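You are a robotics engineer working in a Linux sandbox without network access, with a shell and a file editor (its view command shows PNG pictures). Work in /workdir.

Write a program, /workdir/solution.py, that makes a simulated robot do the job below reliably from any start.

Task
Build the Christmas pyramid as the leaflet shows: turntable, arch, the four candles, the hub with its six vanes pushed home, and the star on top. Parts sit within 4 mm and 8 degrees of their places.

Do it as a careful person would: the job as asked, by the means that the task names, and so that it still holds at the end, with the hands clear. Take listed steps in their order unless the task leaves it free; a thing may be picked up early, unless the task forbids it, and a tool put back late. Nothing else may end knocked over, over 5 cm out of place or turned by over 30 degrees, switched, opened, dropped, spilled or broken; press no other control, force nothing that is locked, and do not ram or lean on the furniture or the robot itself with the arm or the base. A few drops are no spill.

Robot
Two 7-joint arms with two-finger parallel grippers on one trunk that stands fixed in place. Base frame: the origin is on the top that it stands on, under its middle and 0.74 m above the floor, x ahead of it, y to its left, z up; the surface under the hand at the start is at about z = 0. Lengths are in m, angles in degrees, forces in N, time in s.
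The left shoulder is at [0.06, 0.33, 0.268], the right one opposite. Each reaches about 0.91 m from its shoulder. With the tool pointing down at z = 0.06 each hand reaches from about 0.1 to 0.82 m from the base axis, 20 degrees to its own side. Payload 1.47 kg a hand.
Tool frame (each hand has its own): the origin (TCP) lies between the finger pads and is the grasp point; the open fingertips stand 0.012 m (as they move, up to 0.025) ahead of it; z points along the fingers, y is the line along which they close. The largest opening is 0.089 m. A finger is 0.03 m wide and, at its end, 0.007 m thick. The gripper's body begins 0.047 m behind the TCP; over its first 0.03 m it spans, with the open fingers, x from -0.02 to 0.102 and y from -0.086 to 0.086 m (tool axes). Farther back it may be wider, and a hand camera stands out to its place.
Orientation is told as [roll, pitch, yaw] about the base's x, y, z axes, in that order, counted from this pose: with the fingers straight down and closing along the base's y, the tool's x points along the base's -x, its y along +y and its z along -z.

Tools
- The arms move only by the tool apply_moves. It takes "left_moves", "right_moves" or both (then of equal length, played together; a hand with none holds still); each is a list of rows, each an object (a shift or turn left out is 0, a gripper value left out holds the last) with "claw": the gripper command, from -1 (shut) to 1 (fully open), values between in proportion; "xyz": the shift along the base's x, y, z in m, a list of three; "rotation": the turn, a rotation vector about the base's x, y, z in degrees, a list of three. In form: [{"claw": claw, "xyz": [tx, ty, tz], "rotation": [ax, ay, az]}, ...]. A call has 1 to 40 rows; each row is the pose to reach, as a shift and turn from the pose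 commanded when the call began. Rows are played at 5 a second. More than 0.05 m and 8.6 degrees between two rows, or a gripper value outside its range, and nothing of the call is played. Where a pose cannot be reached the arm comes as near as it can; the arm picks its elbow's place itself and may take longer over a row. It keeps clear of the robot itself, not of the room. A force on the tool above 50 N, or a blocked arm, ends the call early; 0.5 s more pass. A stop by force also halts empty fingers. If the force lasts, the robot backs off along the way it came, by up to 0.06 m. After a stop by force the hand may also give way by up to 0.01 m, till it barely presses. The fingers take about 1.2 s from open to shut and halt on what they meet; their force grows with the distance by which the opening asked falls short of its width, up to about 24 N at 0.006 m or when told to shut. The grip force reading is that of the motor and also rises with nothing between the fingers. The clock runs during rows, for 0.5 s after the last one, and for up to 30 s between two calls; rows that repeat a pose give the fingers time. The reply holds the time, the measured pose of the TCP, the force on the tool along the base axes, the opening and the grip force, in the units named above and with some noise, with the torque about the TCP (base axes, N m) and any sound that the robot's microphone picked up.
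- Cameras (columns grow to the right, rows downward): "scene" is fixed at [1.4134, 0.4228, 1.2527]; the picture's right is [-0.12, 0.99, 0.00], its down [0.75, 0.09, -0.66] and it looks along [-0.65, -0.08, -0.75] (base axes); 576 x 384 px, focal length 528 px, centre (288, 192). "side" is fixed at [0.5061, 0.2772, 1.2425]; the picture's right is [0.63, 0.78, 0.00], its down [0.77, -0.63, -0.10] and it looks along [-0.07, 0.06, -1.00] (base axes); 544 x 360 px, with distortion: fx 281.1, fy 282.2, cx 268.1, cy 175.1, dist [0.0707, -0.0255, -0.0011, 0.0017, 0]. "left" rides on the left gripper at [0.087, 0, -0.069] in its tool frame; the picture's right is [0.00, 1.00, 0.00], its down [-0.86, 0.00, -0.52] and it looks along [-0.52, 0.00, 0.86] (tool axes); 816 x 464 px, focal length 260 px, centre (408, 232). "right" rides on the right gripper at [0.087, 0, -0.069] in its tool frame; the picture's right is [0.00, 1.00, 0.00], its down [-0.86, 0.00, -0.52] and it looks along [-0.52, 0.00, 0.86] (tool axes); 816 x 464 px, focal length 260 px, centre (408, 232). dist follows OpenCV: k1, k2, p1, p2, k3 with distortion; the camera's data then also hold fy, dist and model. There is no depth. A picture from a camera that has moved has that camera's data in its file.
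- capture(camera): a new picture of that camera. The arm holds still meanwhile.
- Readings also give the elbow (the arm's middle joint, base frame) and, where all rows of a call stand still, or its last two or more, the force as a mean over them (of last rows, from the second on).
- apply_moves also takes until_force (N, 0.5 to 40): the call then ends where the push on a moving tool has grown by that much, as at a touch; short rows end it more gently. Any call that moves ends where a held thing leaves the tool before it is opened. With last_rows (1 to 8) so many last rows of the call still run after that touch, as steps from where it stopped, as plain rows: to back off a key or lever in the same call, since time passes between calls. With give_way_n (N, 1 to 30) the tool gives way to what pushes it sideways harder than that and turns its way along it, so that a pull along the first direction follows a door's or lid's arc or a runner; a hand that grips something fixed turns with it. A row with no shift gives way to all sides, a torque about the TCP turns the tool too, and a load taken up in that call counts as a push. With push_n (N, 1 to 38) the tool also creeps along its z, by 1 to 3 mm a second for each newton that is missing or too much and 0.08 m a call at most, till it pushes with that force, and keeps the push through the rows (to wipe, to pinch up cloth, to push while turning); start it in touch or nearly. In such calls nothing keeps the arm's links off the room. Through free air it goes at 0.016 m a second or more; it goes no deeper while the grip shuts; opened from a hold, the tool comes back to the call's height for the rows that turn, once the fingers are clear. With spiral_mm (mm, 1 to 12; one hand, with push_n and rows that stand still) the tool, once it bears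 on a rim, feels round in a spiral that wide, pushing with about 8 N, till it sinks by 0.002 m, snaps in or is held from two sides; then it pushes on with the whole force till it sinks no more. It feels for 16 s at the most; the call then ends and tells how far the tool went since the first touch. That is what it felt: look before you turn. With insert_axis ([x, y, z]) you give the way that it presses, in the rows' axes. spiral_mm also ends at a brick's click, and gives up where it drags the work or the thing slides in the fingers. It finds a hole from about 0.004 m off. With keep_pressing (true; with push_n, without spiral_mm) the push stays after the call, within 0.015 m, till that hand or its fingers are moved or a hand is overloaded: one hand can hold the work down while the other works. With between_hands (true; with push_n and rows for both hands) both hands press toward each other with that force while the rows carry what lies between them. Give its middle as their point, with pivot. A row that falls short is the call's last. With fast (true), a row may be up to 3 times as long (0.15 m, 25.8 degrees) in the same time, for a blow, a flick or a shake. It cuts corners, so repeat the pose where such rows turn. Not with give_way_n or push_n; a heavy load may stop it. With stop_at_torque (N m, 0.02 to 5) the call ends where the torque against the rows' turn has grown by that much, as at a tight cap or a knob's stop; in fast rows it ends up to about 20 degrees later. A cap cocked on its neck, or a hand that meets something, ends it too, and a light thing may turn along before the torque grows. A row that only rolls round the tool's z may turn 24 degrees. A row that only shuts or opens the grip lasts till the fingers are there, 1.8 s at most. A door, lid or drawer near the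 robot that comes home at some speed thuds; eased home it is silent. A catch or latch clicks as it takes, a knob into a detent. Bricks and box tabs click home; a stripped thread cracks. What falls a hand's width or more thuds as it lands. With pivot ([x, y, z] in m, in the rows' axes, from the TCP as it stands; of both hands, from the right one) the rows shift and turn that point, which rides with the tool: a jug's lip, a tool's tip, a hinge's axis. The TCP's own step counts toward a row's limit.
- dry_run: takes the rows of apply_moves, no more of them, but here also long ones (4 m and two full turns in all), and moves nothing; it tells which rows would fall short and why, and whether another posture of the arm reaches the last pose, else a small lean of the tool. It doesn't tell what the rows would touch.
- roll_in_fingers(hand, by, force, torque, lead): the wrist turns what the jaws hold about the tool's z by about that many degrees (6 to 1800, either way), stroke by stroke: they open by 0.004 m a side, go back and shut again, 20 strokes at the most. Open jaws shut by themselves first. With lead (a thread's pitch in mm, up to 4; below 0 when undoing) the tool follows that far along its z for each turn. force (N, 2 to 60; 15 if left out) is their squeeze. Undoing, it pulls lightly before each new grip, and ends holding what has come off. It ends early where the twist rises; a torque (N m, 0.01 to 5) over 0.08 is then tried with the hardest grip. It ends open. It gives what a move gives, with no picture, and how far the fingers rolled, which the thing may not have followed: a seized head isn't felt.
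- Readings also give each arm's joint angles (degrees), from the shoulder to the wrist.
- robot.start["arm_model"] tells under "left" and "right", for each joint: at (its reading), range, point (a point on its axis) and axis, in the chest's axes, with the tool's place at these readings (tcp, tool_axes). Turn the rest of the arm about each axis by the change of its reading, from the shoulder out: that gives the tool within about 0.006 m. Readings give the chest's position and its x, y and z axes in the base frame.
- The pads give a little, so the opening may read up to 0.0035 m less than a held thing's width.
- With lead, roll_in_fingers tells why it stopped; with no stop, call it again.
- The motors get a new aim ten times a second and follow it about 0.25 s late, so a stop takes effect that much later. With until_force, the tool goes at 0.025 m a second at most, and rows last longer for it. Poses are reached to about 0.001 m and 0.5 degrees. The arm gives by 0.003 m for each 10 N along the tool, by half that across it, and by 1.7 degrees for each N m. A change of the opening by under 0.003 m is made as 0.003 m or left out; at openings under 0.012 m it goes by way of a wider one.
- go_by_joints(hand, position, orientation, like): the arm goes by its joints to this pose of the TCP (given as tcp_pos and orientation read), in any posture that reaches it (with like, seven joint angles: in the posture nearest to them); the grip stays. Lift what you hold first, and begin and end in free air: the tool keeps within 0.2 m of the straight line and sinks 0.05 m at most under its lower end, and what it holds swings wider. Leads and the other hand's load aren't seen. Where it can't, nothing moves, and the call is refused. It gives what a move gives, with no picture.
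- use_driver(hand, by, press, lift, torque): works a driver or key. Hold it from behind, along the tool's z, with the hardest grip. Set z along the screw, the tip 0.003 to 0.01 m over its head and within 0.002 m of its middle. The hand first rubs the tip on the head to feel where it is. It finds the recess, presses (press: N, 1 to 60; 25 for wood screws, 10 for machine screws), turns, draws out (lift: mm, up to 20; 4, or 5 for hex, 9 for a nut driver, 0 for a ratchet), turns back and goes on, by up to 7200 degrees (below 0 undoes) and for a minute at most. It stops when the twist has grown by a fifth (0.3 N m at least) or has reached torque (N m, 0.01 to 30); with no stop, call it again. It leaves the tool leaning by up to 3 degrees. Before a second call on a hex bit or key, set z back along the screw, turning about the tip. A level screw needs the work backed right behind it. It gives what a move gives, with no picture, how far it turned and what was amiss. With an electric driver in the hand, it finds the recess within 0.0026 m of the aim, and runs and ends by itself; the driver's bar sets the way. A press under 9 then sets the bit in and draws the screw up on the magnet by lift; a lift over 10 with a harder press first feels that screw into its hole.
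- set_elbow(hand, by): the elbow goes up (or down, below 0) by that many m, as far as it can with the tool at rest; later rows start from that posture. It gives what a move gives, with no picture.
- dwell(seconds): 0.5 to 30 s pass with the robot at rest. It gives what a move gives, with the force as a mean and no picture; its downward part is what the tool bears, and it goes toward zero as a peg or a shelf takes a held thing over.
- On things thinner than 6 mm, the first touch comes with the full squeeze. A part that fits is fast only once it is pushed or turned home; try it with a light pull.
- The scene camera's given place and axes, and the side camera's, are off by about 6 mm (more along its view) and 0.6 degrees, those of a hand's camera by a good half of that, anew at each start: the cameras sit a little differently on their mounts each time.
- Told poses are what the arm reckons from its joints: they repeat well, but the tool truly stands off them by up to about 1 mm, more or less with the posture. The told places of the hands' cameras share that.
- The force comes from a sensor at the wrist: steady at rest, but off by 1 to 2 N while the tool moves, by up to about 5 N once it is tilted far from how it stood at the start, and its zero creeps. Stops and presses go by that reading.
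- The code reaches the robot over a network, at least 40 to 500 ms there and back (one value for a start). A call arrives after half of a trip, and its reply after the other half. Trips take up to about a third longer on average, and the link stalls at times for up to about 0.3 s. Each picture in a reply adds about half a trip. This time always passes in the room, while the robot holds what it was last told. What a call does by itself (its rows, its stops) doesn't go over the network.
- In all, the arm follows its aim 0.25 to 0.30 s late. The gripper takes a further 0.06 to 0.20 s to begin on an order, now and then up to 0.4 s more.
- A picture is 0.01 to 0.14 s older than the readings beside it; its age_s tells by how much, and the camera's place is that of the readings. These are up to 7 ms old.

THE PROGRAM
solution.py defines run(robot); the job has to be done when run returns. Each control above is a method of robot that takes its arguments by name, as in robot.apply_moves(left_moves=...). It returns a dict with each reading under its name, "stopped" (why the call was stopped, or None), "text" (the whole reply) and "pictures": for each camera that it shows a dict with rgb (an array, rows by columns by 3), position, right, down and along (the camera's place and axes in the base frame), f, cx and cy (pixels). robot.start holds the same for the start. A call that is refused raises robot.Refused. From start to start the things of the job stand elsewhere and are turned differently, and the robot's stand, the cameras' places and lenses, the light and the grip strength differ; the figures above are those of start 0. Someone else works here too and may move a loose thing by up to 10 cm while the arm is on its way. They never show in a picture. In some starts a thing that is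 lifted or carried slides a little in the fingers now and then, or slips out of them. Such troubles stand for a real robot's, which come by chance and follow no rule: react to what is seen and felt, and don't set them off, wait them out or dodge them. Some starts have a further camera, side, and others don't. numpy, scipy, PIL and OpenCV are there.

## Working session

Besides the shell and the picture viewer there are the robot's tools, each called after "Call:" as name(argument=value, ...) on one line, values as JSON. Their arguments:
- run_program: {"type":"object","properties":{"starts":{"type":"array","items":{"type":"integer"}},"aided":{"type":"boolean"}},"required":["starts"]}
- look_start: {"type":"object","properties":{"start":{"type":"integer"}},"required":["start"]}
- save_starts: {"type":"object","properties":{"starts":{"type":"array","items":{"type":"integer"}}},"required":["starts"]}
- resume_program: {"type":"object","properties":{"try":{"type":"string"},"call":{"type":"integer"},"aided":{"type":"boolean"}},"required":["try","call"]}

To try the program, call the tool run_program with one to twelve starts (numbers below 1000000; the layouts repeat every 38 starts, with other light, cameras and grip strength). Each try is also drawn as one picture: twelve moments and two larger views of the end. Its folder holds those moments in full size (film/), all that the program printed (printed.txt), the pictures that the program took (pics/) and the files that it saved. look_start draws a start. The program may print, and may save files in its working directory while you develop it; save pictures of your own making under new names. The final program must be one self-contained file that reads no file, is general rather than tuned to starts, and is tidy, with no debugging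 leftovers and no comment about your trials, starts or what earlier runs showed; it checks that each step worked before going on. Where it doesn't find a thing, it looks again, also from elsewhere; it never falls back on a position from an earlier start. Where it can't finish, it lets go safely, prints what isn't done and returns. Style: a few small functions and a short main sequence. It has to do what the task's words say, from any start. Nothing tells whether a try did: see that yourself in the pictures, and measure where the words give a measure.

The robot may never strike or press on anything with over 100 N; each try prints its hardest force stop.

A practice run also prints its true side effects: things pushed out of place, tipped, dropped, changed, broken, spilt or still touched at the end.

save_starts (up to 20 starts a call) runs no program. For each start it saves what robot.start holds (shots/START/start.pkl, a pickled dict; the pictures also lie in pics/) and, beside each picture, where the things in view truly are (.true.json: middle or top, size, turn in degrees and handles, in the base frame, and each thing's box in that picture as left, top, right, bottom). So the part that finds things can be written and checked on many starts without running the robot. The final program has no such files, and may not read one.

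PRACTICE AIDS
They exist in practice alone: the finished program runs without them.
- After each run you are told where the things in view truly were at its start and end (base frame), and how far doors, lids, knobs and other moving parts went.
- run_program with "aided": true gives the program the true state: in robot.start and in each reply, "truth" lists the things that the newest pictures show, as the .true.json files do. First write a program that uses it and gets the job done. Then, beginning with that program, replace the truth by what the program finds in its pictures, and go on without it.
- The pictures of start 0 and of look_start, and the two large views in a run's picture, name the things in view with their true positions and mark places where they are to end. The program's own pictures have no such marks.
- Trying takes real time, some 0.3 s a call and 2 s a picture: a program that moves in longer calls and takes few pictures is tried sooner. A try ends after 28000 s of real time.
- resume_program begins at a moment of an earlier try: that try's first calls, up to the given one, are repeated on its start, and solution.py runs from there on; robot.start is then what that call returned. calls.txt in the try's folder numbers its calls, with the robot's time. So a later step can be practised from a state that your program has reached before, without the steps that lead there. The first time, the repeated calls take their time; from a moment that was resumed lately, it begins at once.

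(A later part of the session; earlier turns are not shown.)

```bash
cd /workdir; cat src/2_things.py; cat src/5_cell.py
```

```text
# ---------------------------------------------------------------- the things, each with its foot at z = 0

UP = (0, 0, 1)
SIDES = (-1, 1)
CUPS = [(57.3 * i, 57.3 * j) for i in SIDES for j in SIDES]
COLLARS = (-63, -21, 21, 63)
HOUSINGS = [(x, 25 * j) for j in SIDES for x in (-60, 0, 60)]
SLOTS = [turn(z=a) @ shift(28, 0, 14) @ turn(x=35) @ turn(y=90) @ turn(z=-90) for a in range(0, 360, 60)]
TREES = [(31 * np.cos(a), 31 * np.sin(a)) for a in np.radians((90, 210, 330))]
BOUGHS = ([(12.4, 33), (4.7, 48)], [(9.9, 48), (3.4, 65)], [(6.9, 65), (0.3, 82)])
STAR_RAY = [(0, 0), (5.3, 7.3), (0, 21), (-5.3, 7.3)]

BASE = Shape(
    [lathe([(99.8, 1), (99.8, 12.4), (95.8, 20)], n=64), lathe([(9, 20), (9, 38)]),
     *(box(20.4, 22.2, 20, 38, 64 * i) for i in SIDES), *(lathe([(10.85, 20), (10.85, 34)], *c) for c in CUPS)],
    [(ring(3.3, 38), UP), *((oblong(12.8, 14.8, 38, 64 * i), UP) for i in SIDES),
     *((ring(7.5, 34, *c), UP) for c in CUPS)])
TURNTABLE = Shape(
    [lathe([(46, 20), (46, 26)], n=48), lathe([(6.9, 26), (6.9, 128), (3.5, 136)]), lathe([(3, 0), (3, 20)], n=12),
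     lathe([(3, 136), (3, 191.5), (1.2, 196)], n=12), *(lathe(b, *t, n=16) for t in TREES for b in BOUGHS)])
TURNTABLE.inner = Shape(TURNTABLE.solids[:2]).inner  # only the disc and the column are wood
ARCH = Shape(
    [box(32, 14, 150, 164),
     *(plate([(58 * i, 0), (70 * i, 0), (70 * i, 106), (58 * i, 100.5)], 14) for i in SIDES),
     *(plate([(58 * i, 100.5), (70 * i, 106), (16 * i, 164), (16 * i, 150)], 14) for i in SIDES)],
    [(ring(3.55, 164), UP)])
CANDLE = Shape([lathe([(7, 0), (7, 66), (1.3, 74.5)])])
HUB = Shape(
    [lathe([(32.33, 0), (32.33, 26)], n=6), lathe([(2.9, 26), (2.9, 38)], n=12)],
    [(apply(slot, oblong(12.6, 3.6, 0)), slot[:3, 2]) for slot in SLOTS])
VANE = Shape([plate(mirrored([(6, 18), (21, 73.5), (14, 86)]), 3), box(12, 3, 0, 18)])
STAR = Shape(
    [lathe([(7.8, 0), (7.8, 13.5), (2, 22)]),
     *(apply(shift(z=30) @ turn(y=a), plate(STAR_RAY, 4)) for a in range(0, 360, 72))])
BOARD = Shape(
    [slab(180, 130), lathe([(8, 12), (8, 30)], 0, -35), *(box(20.4, 22.2, 12, 30, 64 * i, 45) for i in SIDES)])
BLOCK = Shape([slab(170, 55), *(lathe([(11, 12), (11, 24)], x) for x in COLLARS)],
              [(ring(7.5, 24, x), UP) for x in COLLARS])
RACK = Shape([slab(190, 95, 8), *(box(20, 11, 12, 24, *h) for h in HOUSINGS)],
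             [(oblong(12.6, 3.6, 24, *h), UP) for h in HOUSINGS])
LEAFLET = Shape([[oblong(420, 3, 0, 0, -95), oblong(420, 3, 266, 0, 52)], box(420, 192, 0, 2)])
TRUNK = Shape(
    [lathe([(53, 0), (53, 55)], n=12), box(170, 64, 55, 110, -43), lathe([(24, 110), (24, 900)], -25, n=12),
     *(lathe([(r, 0), (r, top)], 60, 330 * i, n=12) for i in SIDES for r, top in ((80, 130), (66, 300)))])
WALLS = np.array([(0.707, -0.707, 0, 386), (0.707, 0.707, 0, 480), (1, 0, 0, 210)])  # normal and offset

# The things that stand on the table: the turn after which each looks the same, and its colour at some heights.
LOOKS = {
    BASE: (180, {16: "wood"}), LEAFLET: (360, {1: "white"}), RACK: (180, {10: "wood"}), BLOCK: (180, {10: "wood"}),
    BOARD: (360, {10: "wood"}), TURNTABLE: (120, {24: "wood", 36: "fir", 52: "fir"}), HUB: (60, {8: "red", 22: "red"}),
    STAR: (180, {4: "wood", 12: "wood", 30: "wood"})}
RED = (CANDLE, HUB)
NAMES = {BASE: "base", TURNTABLE: "turntable", ARCH: "arch", CANDLE: "candle", HUB: "hub", VANE: "vane", STAR: "star",
         BOARD: "parts board", BLOCK: "candle block", RACK: "vane rack", LEAFLET: "leaflet"}

# What holds the other parts at first, and the seats of all parts in the leaflet's order.
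HOMES = {ARCH: (BOARD, [shift(0, 45, 12)]), CANDLE: (BLOCK, [shift(x, 0, 12) for x in COLLARS]),
         VANE: (RACK, [shift(*housing, 12) for housing in HOUSINGS])}
SEATS = {TURNTABLE: (BASE, [shift(z=22)]), ARCH: (BASE, [shift(z=20)]), CANDLE: (BASE, [shift(*c, 20) for c in CUPS]),
         HUB: (TURNTABLE, [shift(z=176)]), VANE: (HUB, [slot @ shift(z=-15) for slot in SLOTS]),
         STAR: (HUB, [shift(z=26)])}

# How a part is handled: the turn between equal seatings, how deep it goes into its seat and with
# what push (N), and its grips. The first is the usual one; the others also take it where it lies.
Kind = namedtuple("Kind", "seat_turn depth push grips")
Grip = namedtuple("Grip", "at width opening yaws")
FACES, EDGES, ANY = (0, 180), (90, 270), range(0, 360, 30)
KINDS = {
    TURNTABLE: Kind(30, 16, 3, [Grip((0, 0, 165), 6, 45, ANY), Grip((0, 0, 110), 14, 40, ANY)]),
    ARCH: Kind(180, 48, 5, [Grip((0, 0, 158), 14, 45, FACES), *(Grip((64 * i, 0, 80), 12, 28, EDGES) for i in SIDES)]),
    CANDLE: Kind(30, 14, 5, [Grip((0, 0, 55), 14, 36, ANY), Grip((0, 0, 45), 14, 26, ANY)]),
    HUB: Kind(30, 20, 3, [Grip((0, 0, 17), 56, 76, ANY[1::2]), Grip((0, 0, 15), 64, 80, ANY[::2])]),
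    VANE: Kind(180, 15, 8, [Grip((0, 0, 68), 3, 25, FACES), Grip((0, 0, 72), 42, 52, EDGES),
                            Grip((0, 0, 4), 12, 19, EDGES), Grip((0, 0, 36), 25, 38, EDGES)]),
    STAR: Kind(60, 12, 3, [Grip((0, 0, 44.5), 4, 30, FACES), Grip((0, 0, 36), 40, 52, EDGES)])}
# ---------------------------------------------------------------- knowing where the things are

SURVEY = {"left": [(450, 400, -10), (480, 340, -100), (330, 250, -170), (470, 330, -260)],
          "right": [(400, 40, 100), (300, -80, 140), (320, -30, -160)]}
TALLEST, NOWHERE = 270, -9999
SEEN = 0.3

# How far a fit may shift and turn a thing on the table, in its seat or in the fingers, and a camera.
FLAT, SLIDE, TUMBLE = (3, 3, 0.1, 0.01, 0.01, 3), (2, 2, 0.7, 0.2, 0.2, 2), (3, 3, 3, 4, 4, 4)
PLAY, SINK, SLIP = (0.4, 0.4, 0.4, 1.5, 1.5, 2), (0.4, 0.4, 3, 1.5, 1.5, 2), (1, 0.15, 0.7, 0.5, 2, 0.8)
OWN_CAMERA, OTHER_CAMERA = (0.1, 0.1, 0.1, 0.05, 0.05, 0.05), (2, 2, 2, 0.3, 0.3, 0.3)


def settle(frame, candidates, score):
    """Gives the frame the best of the candidate poses; the score may also refine them."""
    scored = []
    for frame.local in candidates:
        scored.append((score(), len(scored), frame.local))
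    frame.local = max(scored)[2]
    return max(scored)[0]


def flattened(spot):
    """Sets a spot flat on the table."""
    spot.local = shift(*spot.local[:2, 3]) @ turn(z=yaw_of(spot.local))
    return spot


def is_lost(thing):
    return thing.pose[2, 3] < NOWHERE / 2


def is_home(T):
    """Whether a part with this pose in its socket is all the way in."""
    return norm(T[:3, 3]) < 2.5 and tilt_of(T) < 6


class Cell:
    """The robot and the things around it. A thing's parent is its spot on the table, a socket or a grip."""

    def __init__(self, robot):
        loose = {shape: Frame(parent=Frame(shift(z=NOWHERE)), shape=shape) for shape in LOOKS}
        self.homes, self.seats = (
            {shape: [Frame(place, loose[holder]) for place in places] for shape, (holder, places) in sockets.items()}
            for sockets in (HOMES, SEATS))
        housed = [Frame(parent=home, shape=shape) for shape, homes in self.homes.items() for home in homes]
        self.things, self.base = [Frame(shape=TRUNK), *loose.values(), *housed], loose[BASE]
        self.robot, self.attempts = robot, Counter()
        self.hands = self.left, self.right = Hand(self, "left", -35), Hand(self, "right", -10)

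    def riders(self, frame):
        return [thing for thing in self.things if thing.rides_on(frame)]

    def carrier(self, part):
        return next((hand for hand in self.hands if hand.held is part), None)

    def open_to(self, part, sockets):
        """The socket that the part is halfway into, or else the empty ones."""
        return [s for s in sockets if part.rides_on(s)] or [s for s in sockets if not self.riders(s)]

    def sockets_for(self, part):
        sockets = self.homes.get(part.shape, []) + self.seats[part.shape]
        return [socket for socket in sockets if self.riders(socket) in ([], self.riders(part))]

    def to_do(self, shape):
        return [part for part in self.things if part.shape is shape and part.parent not in self.seats[shape]]

    @property
    def loose(self):
        """The things that stand on the table by themselves."""
        return [thing for thing in self.things[1:] if len(thing.chain) == 2]

    @property
    def unknown_height(self):
        """The things that are lost may stand anywhere up to this height."""
        return min(TALLEST, max(is_lost(thing) * (2 * thing.shape.radius + LOW) for thing in self.things))

    def lose(self, thing):
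        """Takes the thing out of the scene till it is found again, and notes only where to look first."""
        thing.parent, thing.local = Frame(shift(*thing.pose[:2, 3], NOWHERE)), np.eye(4)

    def distance(self, points, carrier=None):
        """Each point's distance from the table, the walls and all things but those that the carrier has."""
        gaps = np.minimum(points[:, 2], (points @ WALLS[:, :3].T + WALLS[:, 3]).min(1))
        for thing in self.things:
            if not thing.rides_on(carrier):
                local = apply(inv(thing.pose), points)
                near = norm(local - thing.shape.centre, axis=1) < thing.shape.radius + 90
                gaps[near] = np.minimum(gaps[near], thing.shape.distance(local[near]))
        return gaps

    def survey(self):
        """Looks over the table from above, calibrates the cameras and finds the things."""
        views = []
        for hand in self.hands:
            views += hand.calibrate([hand.look(), *self.views_from((hand, *place) for place in SURVEY[hand.name])])
        self.table = table_outline(views)
        for thing in self.loose:
            self.search(thing, views, upright=True)

    def views_from(self, places):
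        """Views from those of the places that can be reached high above all things."""
        for hand, x, y, yaw in places:
            with contextlib.suppress(NoWay):
                hand.other.park()
                hand.go(shift(x, y, TALLEST + 50) @ turn(z=yaw) @ DOWN, margin=25, width=OPEN)
                hand.jaws(OPEN)
                yield hand.look()

    def views_around(self, thing):
        """Views of the thing's last known place from all sides, and then of the whole table."""
        site = thing.pose[:2, 3]
        way = {hand: site - hand.linkage.points[0, :2] for hand in self.hands if not hand.held}
        hands = sorted(way, key=lambda hand: norm(way[hand]))
        yaws = lambda hand: bearing_of(way[hand]) + np.arange(45, 360, 90)
        near = [(hand, *(site - 60 * turn(z=yaw)[:2, 0]), yaw) for hand in hands for yaw in yaws(hand)]
        far = [(hand, x, y, yaw + flip) for flip in (0, 180) for hand in hands for x, y, yaw in SURVEY[hand.name]]
        return self.views_from(near + far)

    def standing(self, thing, views, scene):
        """Puts the thing, with all that it carries, where it may stand on the table."""
        group, shape, spot = self.riders(thing), thing.shape, Frame()
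        step, period = np.clip(shape.radius / 30, 2, 6), LOOKS[shape][0]
        match = lambda: scan(views, group, self.things, spot, (2 * step, 2 * step, 0, 0, 0, period / 24), 0.75 * step)
        for thing.local in [shift(z=height) for height in ((0, 12) if shape in KINDS else (0,))]:
            thing.parent = spot = Frame()
            if places := guesses(views, scene, self.table, shape, thing.local):
                settle(spot, places, match)
                scan(views, group, self.things, spot, (shape.radius / 2, 0, 0, 0, 0, 0))
                fit(views, group, self.things, {spot: FLAT})
                turned = [spot.local @ turn(z=yaw) for yaw in range(0, 360, period)]
                settle(spot, turned, lambda: support(views, group, self.things))
                yield

    def socketed(self, part, views):
        """Puts the part in each socket that it may be in."""
        group, kind = self.riders(part), KINDS[part.shape]
        spins = [shift(z=kind.depth / 2) @ turn(z=spin) for spin in range(0, 360, kind.seat_turn)]
        spans = 0, 0, kind.depth / 2, 0, 0, kind.seat_turn % 180 / 2
        for part.parent in self.sockets_for(part):
            settle(part, spins, lambda: scan(views, group, self.things, part, spans))
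            scan(views, group, self.things, part, (0, 0, kind.depth, 6, 4, 0), 2)
            fit(views, group, self.things, {part: PLAY})
            if not is_home(part.local):
                part.attach(Frame(parent=part.parent))
            yield

    def lying(self, part, views, scene):
        """Puts the part in each place where it may have fallen, and flat on what is below if that fits as well."""
        group, sockets = self.riders(part), self.sockets_for(part)
        room = lambda T: self.distance(apply(T, part.shape.points), part)
        for guess in fallen_guesses(views, scene, self.table, part.shape):
            part.parent = spot = Frame(shift(*apply(guess, [part.shape.centre])[0]))
            part.local = inv(spot.pose) @ guess
            fit(views, group, self.things, {spot: TUMBLE})
            best, askew = evidence(views, group, self.things).sum(), part.pose
            flats = [shift(z=height) @ rested(askew, part.shape) for height in LEVELS]
            part.local = inv(flattened(spot).pose) @ max(flats, key=lambda T: room(T).min() > -2)
            scan(views, group, self.things, spot, (12, 12, 0, 0, 0, 4))
            fit(views, group, self.things, {spot: FLAT})
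            if evidence(views, group, self.things).sum() < 0.9 * best:
                part.local = inv(spot.pose) @ askew
            part.attach(next((socket for socket in sockets if is_home(inv(socket.pose) @ part.pose)), spot))
            gaps, lowest = room(shift(z=3) @ part.pose), apply(part.pose, part.shape.points)[:, 2].min()
            if -12 < gaps.min() < 8 and np.percentile(gaps, 30) > -1 and lowest > -5:
                yield

    def align(self, views):
        """Makes the views agree with one another on the things that are known."""
        known = [thing for thing in self.loose if not is_lost(thing)]
        for view in views:
            view.camera.local = view.tool @ view.mount
        freedom = {view.camera: OTHER_CAMERA for view in views} | {flattened(thing.parent): FLAT for thing in known}
        fit(views, [rider for thing in known for rider in self.riders(thing)], self.things, freedom)

    def find(self, thing, views, upright):
        """Places a lost thing where the views show it best, rather in a socket than beside it. Tells if they do."""
        self.align(views)
        scene, found = [other for other in self.things if not is_lost(other)], [(0, 0, thing.parent, thing.local)]
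        placings = self.standing(thing, views, scene) if thing.shape in LOOKS else ()
        needed = SEEN
        if thing.shape in KINDS and not upright:
            views = [unexplained(view, scene) for view in views]
            needed += 0.6 / len(views)
            placings = itertools.chain(placings, self.socketed(thing, views), self.lying(thing, views, scene))
        for _ in placings:
            scores = evidence(views, self.riders(thing), self.things)
            print('      maybe', apply(thing.pose, [thing.shape.centre])[0], round(tilt_of(thing.pose)), len(scores), round(scores.mean(), 2)) if not upright and scores.mean() > .15 else 0  # DEV
            merit = scores.sum() - needed * max(len(scores), 40)
            found.append((merit * (1.5 if thing.holder else 1), len(found), thing.parent, thing.local))
        merit, _, thing.parent, thing.local = max(found)
        print('find', NAMES[thing.shape], thing.pose[:3, 3], round(yaw_of(thing.pose), 1), round(merit), len(views))  # DEV
        if not upright: report(self, views, [thing])  # DEV
        return merit > 0

    def search(self, thing, views=(), upright=False):
        """Finds a lost thing in the views, or in more of them from elsewhere. Returns the views."""
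        views, more = list(views), self.views_around(thing)
        while not (views and self.find(thing, views, upright)):
            if not (fresh := list(itertools.islice(more, 4))):
                raise Hopeless(f"the {NAMES[thing.shape]} is not to be seen")
            views += fresh
        return views

    def watch(self, hand, goal):
        """Brings the other hand's camera to the side of the held part, clear of its way to the goal."""
        foot, other = hand.held.pose[:3, 3], hand.other
        beside = [hand.posture, hand.linkage.inverse(goal, hand.posture)[0][0]]
        options = []
        for heading, dip in itertools.product(yaw_of(hand.tool.pose @ turn(z=90)) + np.arange(0, 360, 30), (20, 40)):
            tool = looking(foot, 290, heading, dip)
            eye = (tool @ CAMERA)[:3, 3]
            hidden = any(thing.hides(eye, foot[None]) for thing in self.things if thing is not hand.held)
            cost, posture = other.plan([tool], beside=beside)
            askew = abs(unit(foot - eye) @ np.cross(hand.tool.pose[:3, 1], UP))
            options.append((cost + 150 * hidden + 150 * askew + dip, len(options), posture))
        for cost, _, posture in sorted(options)[:3]:
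            print('   watch', round(min(cost, 9999)), _)  # DEV
            with contextlib.suppress(NoWay):
                return np.isinf(cost) or other.travel(posture)

    def track(self, views, things, freedom, searches):
        """Fits the things to the views; each of the searches, {frame: spans}, is kept if it fits better."""
        fit(views, things, self.things, freedom)
        for frame, spans in searches.items():
            moved = [thing for thing in things if thing.rides_on(frame)]
            before, kept = evidence(views, moved, self.things).sum(), [each.local for each in freedom]
            scan(views, moved, self.things, frame, spans)
            fit(views, things, self.things, freedom)
            if evidence(views, moved, self.things).sum() < 1.08 * before + 4:
                for each, local in zip(freedom, kept):
                    each.local = local

    def check(self, hands, thing, also=(), freedom=(), searches=()):
        """Looks at a thing and at what it stands on, and corrects their poses. Returns the views."""
        views = [hand.look() for hand in hands]
        *carried, root = thing.stack
        spot, on_table = root.parent, root in self.loose
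        if on_table:
            flattened(spot)
        freedom = {spot: SLIDE if on_table else OTHER_CAMERA[:3] + PLAY[3:], **dict.fromkeys(carried, PLAY),
                   **dict(zip((view.camera for view in views), (OWN_CAMERA, OTHER_CAMERA))), **dict(freedom)}
        things = list(dict.fromkeys([*thing.stack, *self.riders(thing), *also]))
        self.track(views, things, freedom, {spot: (6, 6, 0, 0, 0, 4), **dict(searches)})
        report(self, views, [*thing.stack, *also])  # DEV
        for each in (root, thing):
            if support(views, [each], self.things) < 0.7 * SEEN:
                raise Missing(each)
        return views

    def glance(self, views, things):
        """Notices if one of the things, though in plain view, is not there."""
        for thing in things:
            if len(evidence(views, [thing], self.things)) > 80:
                kept = thing.local
                scan(views, [thing], self.things, thing, (4, 4, 0, 0, 0, 0))
                shown, thing.local = support(views, [thing], self.things), kept
                print('      glance', NAMES[thing.shape], round(shown, 2)) if shown < .4 else 0  # DEV
                if shown < SEEN / 2:
                    raise Missing(thing)
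```

```bash
cd /workdir; cat src/6_job.py; cat dev/fake.py; cat dev/sum.sh
```

```text
# ---------------------------------------------------------------- handling the parts

PITCHES = range(0, 121, 10)
CLEAR = 34  # a part is held so far off its socket, as it may have slid in the fingers
NUDGES = [(0, 0), (0, 0), (0.9, 0), (-0.9, 0), (0, 0.9), (0, -0.9), (1.8, 0), (-1.8, 0), (0, 1.8), (0, -1.8)]

# pad: where the fingers hold, in the tool's frame; tool: the tool in the part's frame;
# shallow: from 0, with the middle of the pads, to 1, with their very tips.
Grasp = namedtuple("Grasp", "grip pad tool shallow")


def grasp_of(grip, yaw, pitch=0, shallow=0, corner=0):
    pad = shift(12 * shallow * corner, 0, 10 + shallow * (tip_ahead(grip.width) - 11.2))
    return Grasp(grip, pad, shift(*grip.at) @ turn(z=yaw) @ turn(y=pitch) @ DOWN @ inv(pad), shallow)


def free_grasps(cell, part, grip, pitch):
    """From each side, the deepest grasp that keeps the gripper clear of what lies round the part."""
    balls = gripper_balls(grip.opening)
    for yaw, leaning in itertools.product(grip.yaws, {pitch, -pitch}):
        for shallow, corner in [(0, 0), *itertools.product((0.4, 0.7, 0.85, 1), (0, -1, 1))]:
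            grasp = grasp_of(grip, yaw, leaning, shallow, corner)
            if (cell.distance(apply(level(part.pose) @ grasp.tool, balls[:, :3]), part) > balls[:, 3] + 0.5).all():
                yield grasp
                break


def facing(frame):
    """The bearing of the frame's z axis."""
    return bearing_of(frame.pose[:, 2])


def raised(place, height):
    """The pose of a part at that place once it is drawn so far out of its socket, or off the table."""
    return level(place.pose) @ shift(z=height) if place.holder else shift(z=height) @ level(place.pose)


def pick_run(part, grasp):
    return [raised(part, height) @ grasp.tool for height in (60, 30, 3 * grasp.shallow)]


def place_run(place, shape, tool):
    return raised(place, KINDS[shape].depth + CLEAR) @ tool, place.pose @ tool, place.pose @ tool @ shift(z=-45)


def seatings(seats, shape):
    return [Frame(turn(z=spin), seat) for seat in seats for spin in range(0, 360, KINDS[shape].seat_turn)]


def choose(cell, part, places, hands):
    """The hand and the grasp that serve best to take the part and to bring it to one of the places, if any do."""
    options, known = [(np.inf, 0, None, None, None)], {}

    def cost(hand, grip, run, margin=0):
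        key = hand, grip, (np.round(run[1], 2) + 0).tobytes()
        if key not in known:
            known[key] = hand.plan(run, margin, width=grip.opening, beside=hand.other.waiting)[0]
        return known[key]

    grips = KINDS[part.shape].grips
    for awkward, spare, pitch in sorted((p + 45 * i, i, p) for i in range(len(grips)) for p in PITCHES):
        for hand, grasp in itertools.product(hands, free_grasps(cell, part, grips[spare], pitch)):
            attempt = part, hand, grasp.tool.tobytes()
            total = awkward + 150 * grasp.shallow + 8 * abs(grasp.pad[0, 3]) + 30 * cell.attempts[attempt] ** 2
            total += cost(hand, grasp.grip, pick_run(part, grasp)) if cell.attempts[attempt] < 3 else np.inf
            if total < min(options)[0]:
                total += min(cost(hand, grasp.grip, place_run(place, part.shape, grasp.tool), 4) for place in places)
                options.append((total, len(options), attempt, hand, grasp))
        if min(options)[0] < 150:
            break
    _, _, attempt, hand, grasp = min(options)
    print('choose', NAMES[part.shape].replace(' ', ''), hand.name, round(min(options)[0]), 'pitch', round(tilt_of(grasp.tool @ DOWN)), 'grip', grips.index(grasp.grip), 'pad', grasp.pad[[0, 2], 3], len(known)) if hand else print('nothing suits')  # DEV
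    cell.attempts[attempt] += 1
    return hand, grasp


def take(hand, part, grasp):
    """Shuts the fingers on the part, which from then on rides with the tool."""
    hand.jaws(0)
    if abs(hand.width - grasp.grip.width) > 2.5 + 2 * grasp.shallow:
        hand.jaws(grasp.grip.opening)
        hand.move(shift(z=40) @ hand.tool.pose)
        raise Missing(part, "did not come between the fingers")
    hand.held, hand.opening = part, grasp.grip.opening
    hand.origin, hand.grip.local = Frame(part.local, part.parent), grasp.pad
    part.attach(hand.grip)


def let_go(hand, onto, retreat=45):
    part, hand.held, hand.anchored = hand.held, None, None
    part.attach(onto)
    hand.jaws(hand.opening)
    hand.move(hand.tool.pose @ shift(z=-retreat))


def pick(cell, hand, part, grasp):
    """Approaches the part by sight, grips it and lifts it."""
    holder, tool = part.holder, lambda height: raised(part, height) @ grasp.tool
    play, lean = ({part: (0.1, 0.1, 0.1, 2, 1, 0)}, {part: (0, 0, 0, 6, 4, 0)}) if holder else ({}, {})
    hand.other.park()
    hand.jaws(grasp.grip.opening)
    hand.go(*pick_run(part, grasp))
    cell.glance(cell.check([hand], part, freedom=play, searches=lean), cell.loose)
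    hand.move(tool(25))
    cell.check([hand], part, freedom=play, searches=lean)
    hand.move(tool(-3 * grasp.shallow), step=2.5 - 1.5 * grasp.shallow, force=5 - 2 * grasp.shallow)
    if norm((tool(0) - hand.tool.pose)[:3, 3]) > 3 + 2 * grasp.shallow:
        hand.move(tool(40))
        raise Trouble(f"the hand did not get to the {NAMES[part.shape]}")
    unloaded = hand.load
    take(hand, part, grasp)
    askew = part.local @ grasp.tool @ grasp.pad
    part.local = pose(askew[:3, 3] * (1, 0, 1), turn_of(askew) * (0, 1, 0)) @ inv(grasp.tool @ grasp.pad)
    blocked = hand.move(raised(hand.origin, KINDS[part.shape].depth + CLEAR), force=10)
    if blocked or holder and hand.load > unloaded + 1:
        raise Trouble(f"the {NAMES[part.shape]} sticks where it is")


def carry(hand, places):
    """Brings the held part to above the handiest of the places, and returns that."""
    run = lambda place: place_run(place, hand.held.shape, inv(hand.held.pose) @ hand.tool.pose)
    hand.other.park()
    best = min(places, key=lambda place: hand.plan(run(place), width=hand.opening)[0])
    hand.go(*run(best), width=hand.opening)
    return best


def straighten(hand):
    """A hand that holds the hub gives way to a push. This takes it back to where it stood."""
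    if hand.anchored:
        hand.move(hand.stood @ inv(hand.tool.pose) @ hand.held.pose)


def insert(cell, hand, seat):
    """Lines the held part up with its seat by sight and feels it in."""
    part, kind = hand.held, KINDS[hand.held.shape]
    offset = lambda: (inv(seat.pose) @ part.pose)[:3, 3]
    hover = kind.depth + 5
    for nudge in NUDGES:
        for _ in range(3):
            cell.check([hand, hand.other], seat.holder, [part], {hand.grip: SLIP}, {hand.grip: (8, 0, 30, 0, 12, 0)})
            off = norm(offset() - (0, 0, hover))
            print('   off', offset(), turn_of(inv(seat.pose) @ part.pose), 'slip', hand.grip.local[:3, 3], turn_of(hand.grip.local))  # DEV
            hand.move(seat.pose @ shift(*nudge, hover))
            if off < 3:
                break
        for force in (kind.push, 1.7 * kind.push):
            hand.move(seat.pose @ shift(*nudge, -force), step=1, force=force)
            print('   height', offset())  # DEV
            if not 2.2 < offset()[2] < kind.depth - 0.5:
                break
        hover = offset()[2] + 5
        if offset()[2] < 4 or hand.move(seat.pose @ shift(*nudge, hover), step=3) and offset()[2] < kind.depth - 2:
            return
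        straighten(hand.other)
    raise Trouble(f"the {NAMES[part.shape]} does not go in")


def release(cell, hand, seat):
    """Lets go of the part, backs away and looks whether it sits in its seat."""
    part = hand.held
    let_go(hand, seat)
    part.local = np.eye(4)
    straighten(hand.other)
    cell.check([hand, hand.other], part, freedom={part: SINK}, searches={part: (0, 0, 20, 0, 0, 0)})
    print('   seated', part.local[:3, 3], turn_of(part.local))  # DEV
    if not is_home(part.local):
        raise Missing(part)


def set_down(hand, places):
    """Lowers the held part at one of the places till it meets something, and lets go."""
    place = carry(hand, places)
    hand.move(raised(place, -12), step=1.5, force=4)
    let_go(hand, place.parent)


def put_back(hand):
    if hand.anchored:
        let_go(hand, hand.origin.parent)
    else:
        set_down(hand, [hand.origin])


def clearings(cell, part):
    """Places in the open for the part as it lies, where the left hand can lean over it from its top."""
    lying = turn(z=-facing(part)) @ pose(turn=turn_of(part.pose)) @ shift(*-part.shape.centre)
    lying[2, 3] += 8 - apply(lying, part.shape.points)[:, 2].min()
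    room, options = part.shape.radius + 25, []
    for x, y in itertools.product(*(np.arange(c.min(), c.max(), 40) for c in cell.table.T)):
        around = np.vstack([ring(r, 10, x, y) for r in (room / 2, room)])
        if inset(cell.table, (x, y)) > room and cell.distance(around, part).min() > 9:
            for spot in (shift(x, y) @ turn(z=heading) for heading in range(0, 360, 45)):
                leaning = [spot @ shift(50, 0, z) @ turn(y=50) @ DOWN for z in (90, 45)]
                cost, _ = cell.left.plan(leaning, width=60, beside=cell.right.waiting)
                options.append((cost, len(options), Frame(lying, Frame(spot))))
    return [place for _, _, place in sorted(options)[:10]]


def drag(cell, part):
    """Presses shut fingers on a part that lies too close to something, and draws it away."""
    points, options = apply(part.pose, part.shape.points), []
    room = lambda places: cell.distance(places, part).sum() - 1e4 * (inset(cell.table, places).min() < 15)
    footprint = points * (1, 1, 0) + (0, 0, 9)
    way = shift(*max(ring(30, 0), key=lambda way: sum(room(footprint + share * way) for share in (0.2, 1, 1.5))))
    middle = min(part.shape.inner, key=lambda point: norm(point - part.shape.inner.mean(0)))
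    spot = lambda: shift(*apply(part.pose, [middle])[0, :2], points[:, 2].max() + 5)
    for hand, yaw, pitch in itertools.product(cell.hands, ANY, (0, 20)):
        tool = turn(z=yaw) @ turn(y=pitch) @ DOWN @ shift(z=-tip_ahead(0))
        run = shift(z=50) @ spot() @ tool, spot() @ tool, way @ spot() @ tool
        options.append((hand.plan(run, width=0, beside=hand.other.parked)[0] + pitch, len(options), hand, tool, run))
    _, _, hand, tool, run = min(options)
    hand.other.park()
    hand.jaws(0)
    hand.go(*run)
    cell.check([hand], part)
    hand.move(spot() @ tool)
    if hand.move(shift(z=-points[:, 2].max() - 8) @ spot() @ tool, step=1, force=3):
        hand.move(way @ hand.tool.pose, step=3, force=3, pressing=True)
    hand.move(shift(z=50) @ hand.tool.pose, force=10)


def lay_out(cell, part):
    """Moves a part that can't be brought to its seat from where it is."""
    places = clearings(cell, part)
    free_hub(cell)
    hand, grasp = choose(cell, part, places, cell.hands) if places else (None, None)
    if hand:
        pick(cell, hand, part, grasp)
        set_down(hand, places)
    elif part in cell.loose:
        drag(cell, part)
    raise Missing(part, "could not be taken from where it was")


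def install(cell, part, seats, hands):
    """Brings the part into one of the seats."""
    print('=====', NAMES[part.shape])  # DEV
    cell.attempts[part] += 1
    places = seatings(cell.open_to(part, seats), part.shape)
    if not (hand := cell.carrier(part)):
        hand, grasp = choose(cell, part, places, hands)
        pick(cell, hand, part, grasp) if hand else lay_out(cell, part)
    place = carry(hand, places)
    seat = place.parent
    seat.local = seat.local @ place.local
    if not hand.other.anchored:
        cell.watch(hand, seat.pose @ inv(part.pose) @ hand.tool.pose)
    insert(cell, hand, seat)
    release(cell, hand, seat)


# ---------------------------------------------------------------- the vanes

# How far the hand on the hub is turned from the slot, to leave room for a vane that is gripped so.
Stance = namedtuple("Stance", "aside grip pitches")
FOR_RACKED, FOR_FALLEN = Stance(150, KINDS[VANE].grips[0], (0, 20, -20)), Stance(210, KINDS[VANE].grips[1], (65, -65))
HUB_GRASP = grasp_of(KINDS[HUB].grips[0], 0)


def hub_hold(hub, yaw):
    """The tool pose that holds the hub by its top edge."""
    return shift(*hub.pose[:3, 3]) @ turn(z=yaw) @ shift(z=43) @ DOWN


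def choose_bearing(cell, slot, stance):
    """The side from which the left hand gets at the slot best while the right one holds the hub."""
    hub, (aside, grip, pitches) = slot.holder, stance
    kept, costs = hub.local, {}
    for bearing in range(-15, 91, 5):
        hub.local = hub.local @ turn(z=bearing - facing(slot))
        holds = [hub_hold(hub, bearing + aside - stroke) for stroke in (0, 30, 60)]
        holding, posture = cell.right.plan(holds, width=HUB_GRASP.grip.opening, beside=cell.left.parked)
        pushing = lambda tool: cell.left.plan(place_run(slot, VANE, tool), width=grip.opening, beside=posture)[0]
        costs[bearing] = holding + min(pushing(grasp_of(grip, yaw, pitch).tool) + 4 * abs(pitch)
                                       for yaw in grip.yaws for pitch in pitches)
    hub.local = kept
    print({b: round(min(c, 9999)) for b, c in costs.items() if b % 15 == 0})  # DEV
    return min(costs, key=costs.get)


def turn_hub(cell, slot, bearing, stance):
    """The right hand takes a new hold of the hub and turns it by up to one slot toward the bearing."""
    hand, hub = cell.right, slot.holder
    lead = 60 * max(0, (lag(slot, bearing) - 10) // 60)
    hold = lambda: hub_hold(hub, facing(slot) + lead + stance.aside)
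    if hand.anchored:
        let_go(hand, hand.origin.parent, retreat=22)
        hand.move(shift(z=22) @ hold())
    else:
        hand.jaws(HUB_GRASP.grip.opening)
        hand.go(shift(z=30) @ hold(), hold(), hub_hold(hub, bearing + stance.aside))
    cell.check([hand], hub, freedom={hub: (2, 2, 1, 1.5, 1.5, 3)}, searches={hub: (6, 6, 0, 0, 0, 30)})
    hand.move(shift(z=12) @ hold())
    hand.move(hold(), step=1.5, force=4)
    take(hand, hub, HUB_GRASP)
    hand.anchored = stance
    hand.move(level(hub.pose) @ turn(z=bearing - facing(slot) - lead))
    hand.stood = hand.tool.pose


def lag(slot, bearing):
    """How far the hub has yet to turn for the slot to face the bearing."""
    return (bearing + 10 - facing(slot)) % 360 - 10


def offer_slot(cell, slots, stance):
    """The right hand turns one of the slots to the left hand, and keeps hold of the hub."""
    cell.left.park()
    if cell.right.anchored is stance:
        bearing = yaw_of(cell.right.tool.pose @ DOWN) - stance.aside
    else:
        free_hub(cell)
        bearing = choose_bearing(cell, slots[0], stance)
    slot = min(slots, key=lambda slot: lag(slot, bearing))
    for _ in SLOTS:
        turn_hub(cell, slot, bearing, stance)
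        if lag(slot, bearing) < 10:
            return slot
    raise Trouble("the hub does not turn")


def free_hub(cell):
    if cell.right.anchored:
        put_back(cell.right)


def fit_vane(cell, vane):
    """The left hand pushes the vane into the hub while the right one holds that."""
    fallen = vane in cell.loose and tilt_of(vane.pose) > 30
    fallen |= cell.left.held is vane and cell.left.opening != FOR_RACKED.grip.opening
    slot = offer_slot(cell, cell.open_to(vane, cell.seats[VANE]), FOR_FALLEN if fallen else FOR_RACKED)
    install(cell, vane, [slot], [cell.left])


# ---------------------------------------------------------------- the job

MISHAPS = 24  # so many are made good before the robot gives up


def build(cell):
    """Takes those steps of the leaflet that are still to be taken, and looks the pyramid over."""
    trouble_with = lambda part: (not cell.carrier(part), is_lost(part), cell.attempts[part] // 2 + (part in cell.loose))
    for shape, seats in cell.seats.items():
        while parts := cell.to_do(shape):
            if is_lost(part := min(parts, key=trouble_with)):
                raise Missing(part, "is still missing")
            if shape is VANE:
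                fit_vane(cell, part)
            else:
                install(cell, part, seats, cell.hands)
        free_hub(cell)
    cell.glance(list(itertools.islice(cell.views_around(cell.base), 3)), cell.riders(cell.base))


def recover(cell):
    """Finds what has been lost. If nothing has, what a hand could not get on with is put back."""
    lost = any(map(is_lost, cell.things))
    for hand in cell.hands:
        if hand.anchored or hand.held and not lost:
            put_back(hand)
    for thing in filter(is_lost, cell.things):
        try:
            cell.glance(cell.search(thing), cell.loose)
        except Hopeless:
            may_hide_among_its_like = thing.shape in HOMES and not all(map(is_lost, cell.to_do(thing.shape)))
            if not may_hide_among_its_like:
                raise


def persevere(cell):
    for _ in range(MISHAPS):
        try:
            recover(cell)
            return build(cell)
        except Trouble as trouble:
            print(f"Trying again, as {trouble}.")
            if isinstance(trouble, Missing):
                cell.lose(trouble.thing)
    raise Hopeless("too many things went wrong")


def give_up(cell, reason):
    """Sets down what the hands hold, where it came from or else right below, and tells what is left."""
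    for hand in cell.hands:
        with contextlib.suppress(Trouble):
            if hand.held:
                put_back(hand)
        with contextlib.suppress(Trouble):
            if hand.held:
                hand.move(shift(z=-hand.tool.pose[2, 3]) @ hand.held.pose, step=8, force=3)
                let_go(hand, Frame())
    left = ", ".join(NAMES[part.shape] for shape in SEATS for part in cell.to_do(shape))
    print(f"Not done, as {reason}. Not in place: {left or 'nothing that was seen'}.")


def run(robot):
    cell = Cell(robot)
    try:
        cell.survey()
        persevere(cell)
        print("The pyramid is built.")
    except (Hopeless, robot.Refused) as reason:
        give_up(cell, reason)
    for hand in cell.hands:
        with contextlib.suppress(Trouble):
            hand.park()
# kinematic stand-in: true places, no pictures; checks that the planner finds its way in every layout
import sys,time,pickle,io,contextlib,traceback; sys.path.insert(0,'/workdir/dev'); sys.path.insert(0,'/workdir/tmp')
import lib; from lib import *; from truth import truth
np.set_printoptions(precision=1, suppress=True, linewidth=200)
class Fake:
    class Refused(Exception): pass
    def __init__(s,k):
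        s.start=pickle.load(open(f'/workdir/shots/{k}/start.pkl','rb')); s.k=k; s.t=0; s.n=0; s.worst=[]; s.car={}
        s.L={h:Linkage(s.start,h) for h in('left','right')}; s.q={h:np.array(s.start[h+'_joint angles']) for h in s.L}; s.w={h:88.7 for h in s.L}
        s.start={**s.start,**s.reply()}
    def reply(s):
        r={'stopped':None}
        for h in s.L:
            T=s.L[h].forward(s.q[h])[0]
            r[h+'_tcp_pos']=T[:3,3]/1000; r[h+'_orientation']=Rotation.from_matrix((T@DOWN)[:3,:3]).as_euler('xyz',degrees=True); r[h+'_joint angles']=s.q[h]; r[h+'_width']=s.w[h]/1000; r[h+'_force']=[0,0,0]
        return r
    def go_by_joints(s,hand,position,orientation,like):
        H=[h for h in s.cell.hands if h.name==hand][0] if hasattr(s,'cell') else None
        if H and H.held:
            P=s.L[hand].forward(np.linspace(s.q[hand],like,20))[:,:3,3]; s.car.setdefault(H.held,[]).append((P[:,2].max(),inset(s.cell.table,P).min()))
            from scipy.stats import norm as N
            dur=np.abs(s.q[hand]-like).max()/60+.7; u=np.linspace(0,1,30); u=u*u*(3-2*u)
            P=s.L[hand].forward(s.q[hand]+u[:,None]*(like-s.q[hand]))[:,:3,3]; V=np.gradient(P,axis=0)/(dur/29); h=(P[:,2]-40).clip(0)
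            land=P+V*((V[:,2]+np.sqrt(V[:,2]**2+2*9810*h))/9810)[:,None]
            risk=N.cdf(-inset(s.cell.table,land)/(20+.25*h)).mean()*dur
            s.risk=getattr(s,'risk',0)+np.array([risk,dur,1,(h*1.).mean()*dur])
        s.t+=np.abs(s.q[hand]-like).max()/45+1; s.n+=1; s.q[hand]=np.array(like)
        if VERB: print('     go',hand,np.round(like),np.array(position)*1000)
        return s.reply()
    def apply_moves(s,**kw):
        for h in s.L:
            rows=kw.get(h+'_moves',[]); T0=s.L[h].forward(s.q[h])[0]
            for r in rows:
                if 'claw' in r: s.w[h]=(r['claw']+1)/2*89 or WIDTH[0]
                if 'xyz' in r:
                    c=T0[:3,3]+np.array(kw.get('pivot',(0,0,0)))*1000; G=pose(c+np.array(r['xyz'])*1000,r['rotation'])@shift(*-c)@T0
                    q,ok=s.L[h].inverse(G,s.q[h]); s.q[h]=q[0]
                    if not ok[0]: s.worst.append('short '+h)
            s.t+=len(rows)*.2+.25
        s.n+=1
        return s.reply()
WIDTH=[0]; take0=lib.take
def take(hand,part,grasp): WIDTH[0]=grasp.grip.width; take0(hand,part,grasp)
lib.take=take
def survey(self):
    T=truth(self.robot.k); self.robot.cell=self
    T.setdefault('pyramid base',[{'centre':[.364,.201] if self.robot.k==23 else [.4,.237],'yaw':45,'foot_top_z':[0]}]); T.setdefault('leaflet',[{'centre':[.64,.781],'yaw':53,'foot_top_z':[0]}])
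    f=lambda t:shift(*(np.array(t['centre'][:2])*1000),t['foot_top_z'][0]*1000)@turn(z=t['yaw'])
    for hand in self.hands:
        for x,y,yaw in SURVEY[hand.name]:
            if not list(self.views_from([(hand,x,y,yaw)])): print('{noview',hand.name,x,y,yaw)
    for thing in self.loose:
        n=NAMES[thing.shape]
        if thing.shape is RACK:
            P=np.array([t['centre'] for t in T['pyramid vane']])*1000; yaw=T['pyramid vane'][0]['yaw']+90; thing.parent.local=shift(*P.mean(0)[:2])@turn(z=yaw)
        elif thing.shape is BLOCK:
            P=np.array([t['centre'] for t in T['pyramid candle']])*1000; thing.parent.local=shift(*P.mean(0)[:2])@turn(z=T['pyramid candle'][0]['yaw'])
        elif thing.shape is BOARD:
            thing.parent.local=f(T['pyramid arch'][0])@shift(0,-45,-12)
        else: thing.parent.local=f(T[[k for k in T if k.endswith(n)][0]][0])
    self.table=np.array([(996,600),(852,744),(380,920),(-20,520),(-100,280),(-84,-248),(-20,-304),(156,-328),(996,520)],np.float32)
    if hasattr(self,'surveyed'): self.surveyed()
Cell.survey=survey; Cell.check=Cell.glance=lambda *a,**k:[]; Hand.look=lambda s:1
VERB='-v' in sys.argv
if __name__=='__main__':
  for k in map(int,[a for a in sys.argv[1:] if a!='-v']):
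    r=Fake(k); t=time.time(); out=io.StringIO(); err=''
    try:
        with contextlib.redirect_stdout(sys.stdout if VERB else out): lib.run(r)
    except Exception: err=traceback.format_exc()
    L=out.getvalue().split('\n')
    print(k,f'{time.time()-t:.0f}s sim {r.t:.0f} n {r.n}',' '.join(l.split()[1][:2]+l.split()[2][0].upper()+l.split()[3]+('' if l.split()[5]=='0' else '/'+l.split()[5])+('' if l.split()[7]=='0' else '*') for l in L if l.startswith('choose')),'W',max([int(l.split()[1]) for l in L if l.startswith('   watch')]+[0]),list(dict.fromkeys(l[:60] for l in L if l.startswith(('{no','Not','Trying')))),set(r.worst) or '',err,'RISK',*np.round(r.risk,2),'Z',sorted(int(np.max(c,0)[0]) for c in r.car.values())[-4:],'in',sorted(int(np.min(c,0)[1]) for c in r.car.values())[:4],flush=True)
#!/bin/bash
# sum.sh NNN: short account of each try of that run
cd /workdir
for d in runs/$1_*; do
OMP_NUM_THREADS=1 python dev/ev.py $(basename $d) | cut -c1-150 | grep -v "${2:-XXX}" | head -12
grep -E "^(=====|Trying|Not done|The pyr|DROP|   height|   REF|[A-Za-z<>_.]*(Error|Trouble))" $d/log.txt | sed -E 's/^   height \[ *[^ ]+ +[^ ]+ +([^ ]+) *\]/\1/; s/^===== (..).*/|\1/; s/^   REFUSED.*/REF/; s/^Trying again, as the /!/; s/ is not where it was/ gone/; s/([0-9])\.([0-9])[0-9]/\1.\2/g' | tr '\n' ' ' | cut -c1-1100; echo
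grep 'leant' $d/log.txt | cut -c1-200 | head -3
done
```

```bash
cd /workdir; cp -r src tmp/src_v10; grep -h -B1 -A1 'leant' runs/040_*/log.txt | cut -c1-420 | head -24; cat tmp/lean3.py; cat tmp/star31.py; cat tmp/noway.py; cat tmp/selfc.py
```

```text
   see arch 0.74 [133.8 190.4  11.8] y47.6 t0.3 e[ 0.1 -0.3 -0.2] | parts board 0.80 [167.  160.1  -0.3] y47.6 t0.2 e[-1.  -0.9 -0.3]
   [51 417s/4.4] apply_m left t=120.7 [133.4 190.4 178.2] [0.2, 0.0, 47.3] F [0.3, -0.4, 0.7] w 45.1  the left upper arm leant on something, up to 26 N
   [52 421s/4.0] apply_m left t=122.2 [133.9 190.2 178.7] [0.3, 0.1, 47.3] F [0.3, -0.2, 1.5] w 14.0  the left upper arm leant on something, up to 36 N | 
   [53 431s/10.3] apply_m left t=126.4 [135.  190.1 260.8] [0.1, 0.1, 47.5] F [0.1, -0.1, 0.3] w 14.0  the left upper arm leant on something, up to 30 N | 
   [54 454s/15.4] go_by_j left t=134.0 [134.5 130.3 340.9] [0.1, 0.1, 47.6] F [0.0, 0.4, 0.1] w 14.0 [106 -57 -19 138 -16  98 -39] 
--
   see turntable 0.73 [123.6 189.5   0.4] y-61.4 t0.2 e[ 0.4 -0.2  0.4]
   [27 298s/6.0] apply_m left t=73.8 [120.7 187.8 176.8] [0.4, -0.4, 117.5] F [0.1, 0.0, 0.1] w 44.8  the left upper arm leant on something, up to 63 N | | | stopped in row 11 (left hand): the arm was blocked (upper arm on something outside); the commanded pose 
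   [28 302s/3.7] apply_m left t=76.2 [123.3 189.2 215.7] [-0.2, -0.2, 118.5] F [0.0, -0.1, 0.0] w 44.8  | 
--
   [870 4959s/2.1] go_by_j left t=2259.7 [231.1 316.4 425.5] [-7.8, 19.4, 22.3] F [0.0, -1.5, -0.9] w 0.0 [  97   55 -151  114   22  136  148] 
   [871 4971s/11.1] go_by_j left t=2265.7 [250.  360.  208.3] [0.1, 20.0, 30.0] F [0.2, -1.8, -1.0] w 0.0 [-72 -58  44 150  29 100 159] the left wrist leant on something, up to 7 N
   [872 4974s/3.6] go_by_j left t=2268.3 [352.4 444.6 390.6] [0.1, -0.1, -9.2] F [0.3, -1.6, -0.9] w 0.0 [-23 -30   1 118   0  92 149] 
--
   see turntable 0.71 [155.4 222.8  -0.2] y-46.0 t0.0 e[ 0.3 -0.3 -0.2]
   [27 337s/6.4] apply_m left t=78.6 [153.9 220.  174.2] [0.1, -9.9, 73.5] F [0.1, 0.0, 0.1] w 44.5  the left upper arm leant on something, up to 31 N | 
   [28 340s/2.6] apply_m left t=80.4 [153.5 220.  174.7] [-0.1, -10.0, 73.6] F [0.2, -0.3, 0.9] w 6.1  the left upper arm leant on something, up to 39 N | 
   [29 348s/8.2] apply_m left t=83.6 [154.4 220.2 224.7] [-0.2, -10.1, 74.0] F [0.1, 0.1, -0.7] w 6.1  the left upper arm leant on something, up to 36 N | 
   [30 365s/11.1] go_by_j left t=89.4 [ 57.  152.3 297.4] [29.3, 9.9, 64.2] F [0.1, 0.0, -0.9] w 6.1 [120 -71 -37 148  -4  94 -14] 
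--
   see turntable 0.71 [124.3 187.2  -0.1] y-28.1 t0.1 e[ 0.3 -0.6 -0.1]
   [29 307s/5.4] apply_m left t=85.1 [123.  186.8 173.9] [0.2, -0.1, 121.7] F [0.1, 0.1, 0.0] w 44.4  the left upper arm leant on something, up to 21 N
   [30 310s/3.4] apply_m left t=87.0 [124.3 187.5 174. ] [0.1, -0.2, 122.0] F [0.1, 0.4, 0.1] w 6.0  the left upper arm leant on something, up to 28 N
   [31 318s/7.7] apply_m left t=90.2 [124.7 187.5 224.1] [0.2, -0.2, 122.0] F [0.2, 0.1, -0.8] w 6.0  
import sys; sys.path.insert(0,'/workdir/tmp')
from lib import *
import pickle
np.set_printoptions(precision=0, suppress=True, linewidth=200)
M=pickle.load(open('tmp/motions.pkl','rb')); res=[]
for run,(start,rows) in M.items():
    L=Linkage(start,'left')
    def gap(q):
        c=apply(L.links(q)[:,ARM[:,0]],L.balls)[0,:,0]; return ((c@WALLS[:,:3].T+WALLS[:,3])[:,0]-ARM[:,4])[3:].min()
    like=None
    for name,kw,rep in rows:
        if isinstance(rep,str): continue
        q=np.array(rep['left_joint angles'])
        if name=='go_by_joints' and kw['hand']=='left': like=np.array(kw['like']); arrived=q; pred=like
        elif like is not None and 'left_moves' in kw: pred=L.inverse(L.forward(q)[0],pred)[0][0]
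        else: continue
        res.append((gap(q)-gap(pred),gap(q),gap(pred),run,name,like,arrived,pred,q,'leant' in rep['text']))
res=[r for r in res if r[1]<25]
seen=set()
for r in sorted(res,key=lambda r:r[0]):
    key=r[3],r[5].tobytes()
    if key in seen: continue
    seen.add(key)
    if len(seen)<22: print(np.array(r[:3]),r[3][-4:],r[4][:2],'like',r[5],'arr',r[6]-r[5],'pred',r[7],'is',r[8]-r[7],r[9])
print(len(seen))
import sys; sys.path.insert(0,'/workdir/tmp')
from noway import *
r,cell=state(31)
for v,s in zip(cell.to_do(VANE),cell.seats[VANE]): v.parent=s
for h in cell.hands: r.q[h.name]=h.parked.astype(float); h.read(r.reply())
star=cell.to_do(STAR)[0]; places=seatings(cell.seats[STAR],STAR)
print(star.pose[:3,3],yaw_of(star.pose),[ (NAMES[t.shape],t.pose[:2,3].round(),round(yaw_of(t.pose))) for t in cell.loose if t.shape in(LEAFLET,BOARD)])
for gi,grip in enumerate(KINDS[STAR].grips):
  for pitch in PITCHES[:8]:
    for grasp in free_grasps(cell,star,grip,pitch):
      for hand in cell.hands:
        run=pick_run(star,grasp); c,q=hand.plan(run,width=grip.opening,beside=hand.other.parked)
        c2=min(hand.plan(place_run(p,STAR,grasp.tool),4,width=grip.opening,beside=hand.other.parked)[0] for p in places)
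        c3,q3=hand.plan(run,-30,width=grip.opening,beside=hand.other.parked)
        if q3 is None or np.isinf(c3): continue
        G=np.array([hand.gaps(hand.linkage.inverse(T,q3)[0],width=grip.opening,beside=hand.other.parked)[0] for T in run]).min(0)
        print(gi,pitch,(run[0][:3,2]).round(1),hand.name,'pick',np.round(c),'place',np.round(c2),q3.round(),'gap',G.min().round(),G.argmin()+3)
import sys; sys.path.insert(0,'/workdir/dev'); sys.argv=['x']
from fake import *
import fake
def state(k=14):
    r=Fake(k); cell=Cell(r); r.cell=cell
    with contextlib.redirect_stdout(io.StringIO()): cell.survey()
    for shape,seats in cell.seats.items():
        if shape in(VANE,STAR): continue
        for part,seat in zip(cell.to_do(shape),seats): part.parent,part.local=seat,np.eye(4)
    return r,cell
if __name__=='__main__':
    r,cell=state()
    for t in cell.things: print(NAMES.get(t.shape),t.pose[:3,3],round(yaw_of(t.pose)))
import sys; sys.path.insert(0,'/workdir/tmp')
from lib import *
import pickle
np.set_printoptions(precision=0, suppress=True, linewidth=200)
M=pickle.load(open('tmp/motions.pkl','rb')); acc=[];ref=[]
for run,(start,rows) in M.items():
    LL={h:Linkage(start,h) for h in('left','right')}; last=start
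    def g(h,Q,w):
        L=LL[h]; links=L.links(Q); c=gripper_balls(w)
        C=np.hstack([apply(links[:,ARM[:,0]],L.balls)[:,:,0],apply(links[:,6]@L.tool,c[:,:3])]); R=np.r_[ARM[:,4],c[:,3]]
        tr=(TRUNK.distance(C.reshape(-1,3)).reshape(len(C),-1)-R)
        own=norm(C[:,13:,None]-C[:,None,:5],axis=3)-R[13:,None]-R[:5]
        return np.array([tr[:,4:13].min(),tr[:,13:17].min(),tr[:,17:].min(),own[:,:4].min(),own[:,4:].min()])
    for name,kw,rep in rows:
        if name=='go_by_joints':
            h=kw['hand']; q0=np.array(last[h+'_joint angles']); w=np.clip(last[h+'_width']*1000,0,89)
            if isinstance(rep,str):
                if np.abs(q0-kw['like']).max()<25: ref.append((g(h,np.linspace(q0,kw['like'],6),w),run[-4:],q0,np.array(kw['like'])))
            else: acc.append((g(h,np.linspace(q0,rep[h+'_joint angles'],8)[1:],w),run[-4:],q0,np.array(rep[h+'_joint angles'])))
        if not isinstance(rep,str): last=rep
A=np.array([a[0] for a in acc]); print('cols: trunk-arm, trunk-wrist, trunk-gripper, own-wrist, own-gripper')
for j in range(5): print(j,np.sort(A[:,j])[:24])
seen=set()
for r in ref:
    k=r[1],(r[3]//12).tobytes()
    if k not in seen and sum(s[0]==r[1] for s in seen)<9: seen.add(k); print(*r)
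```

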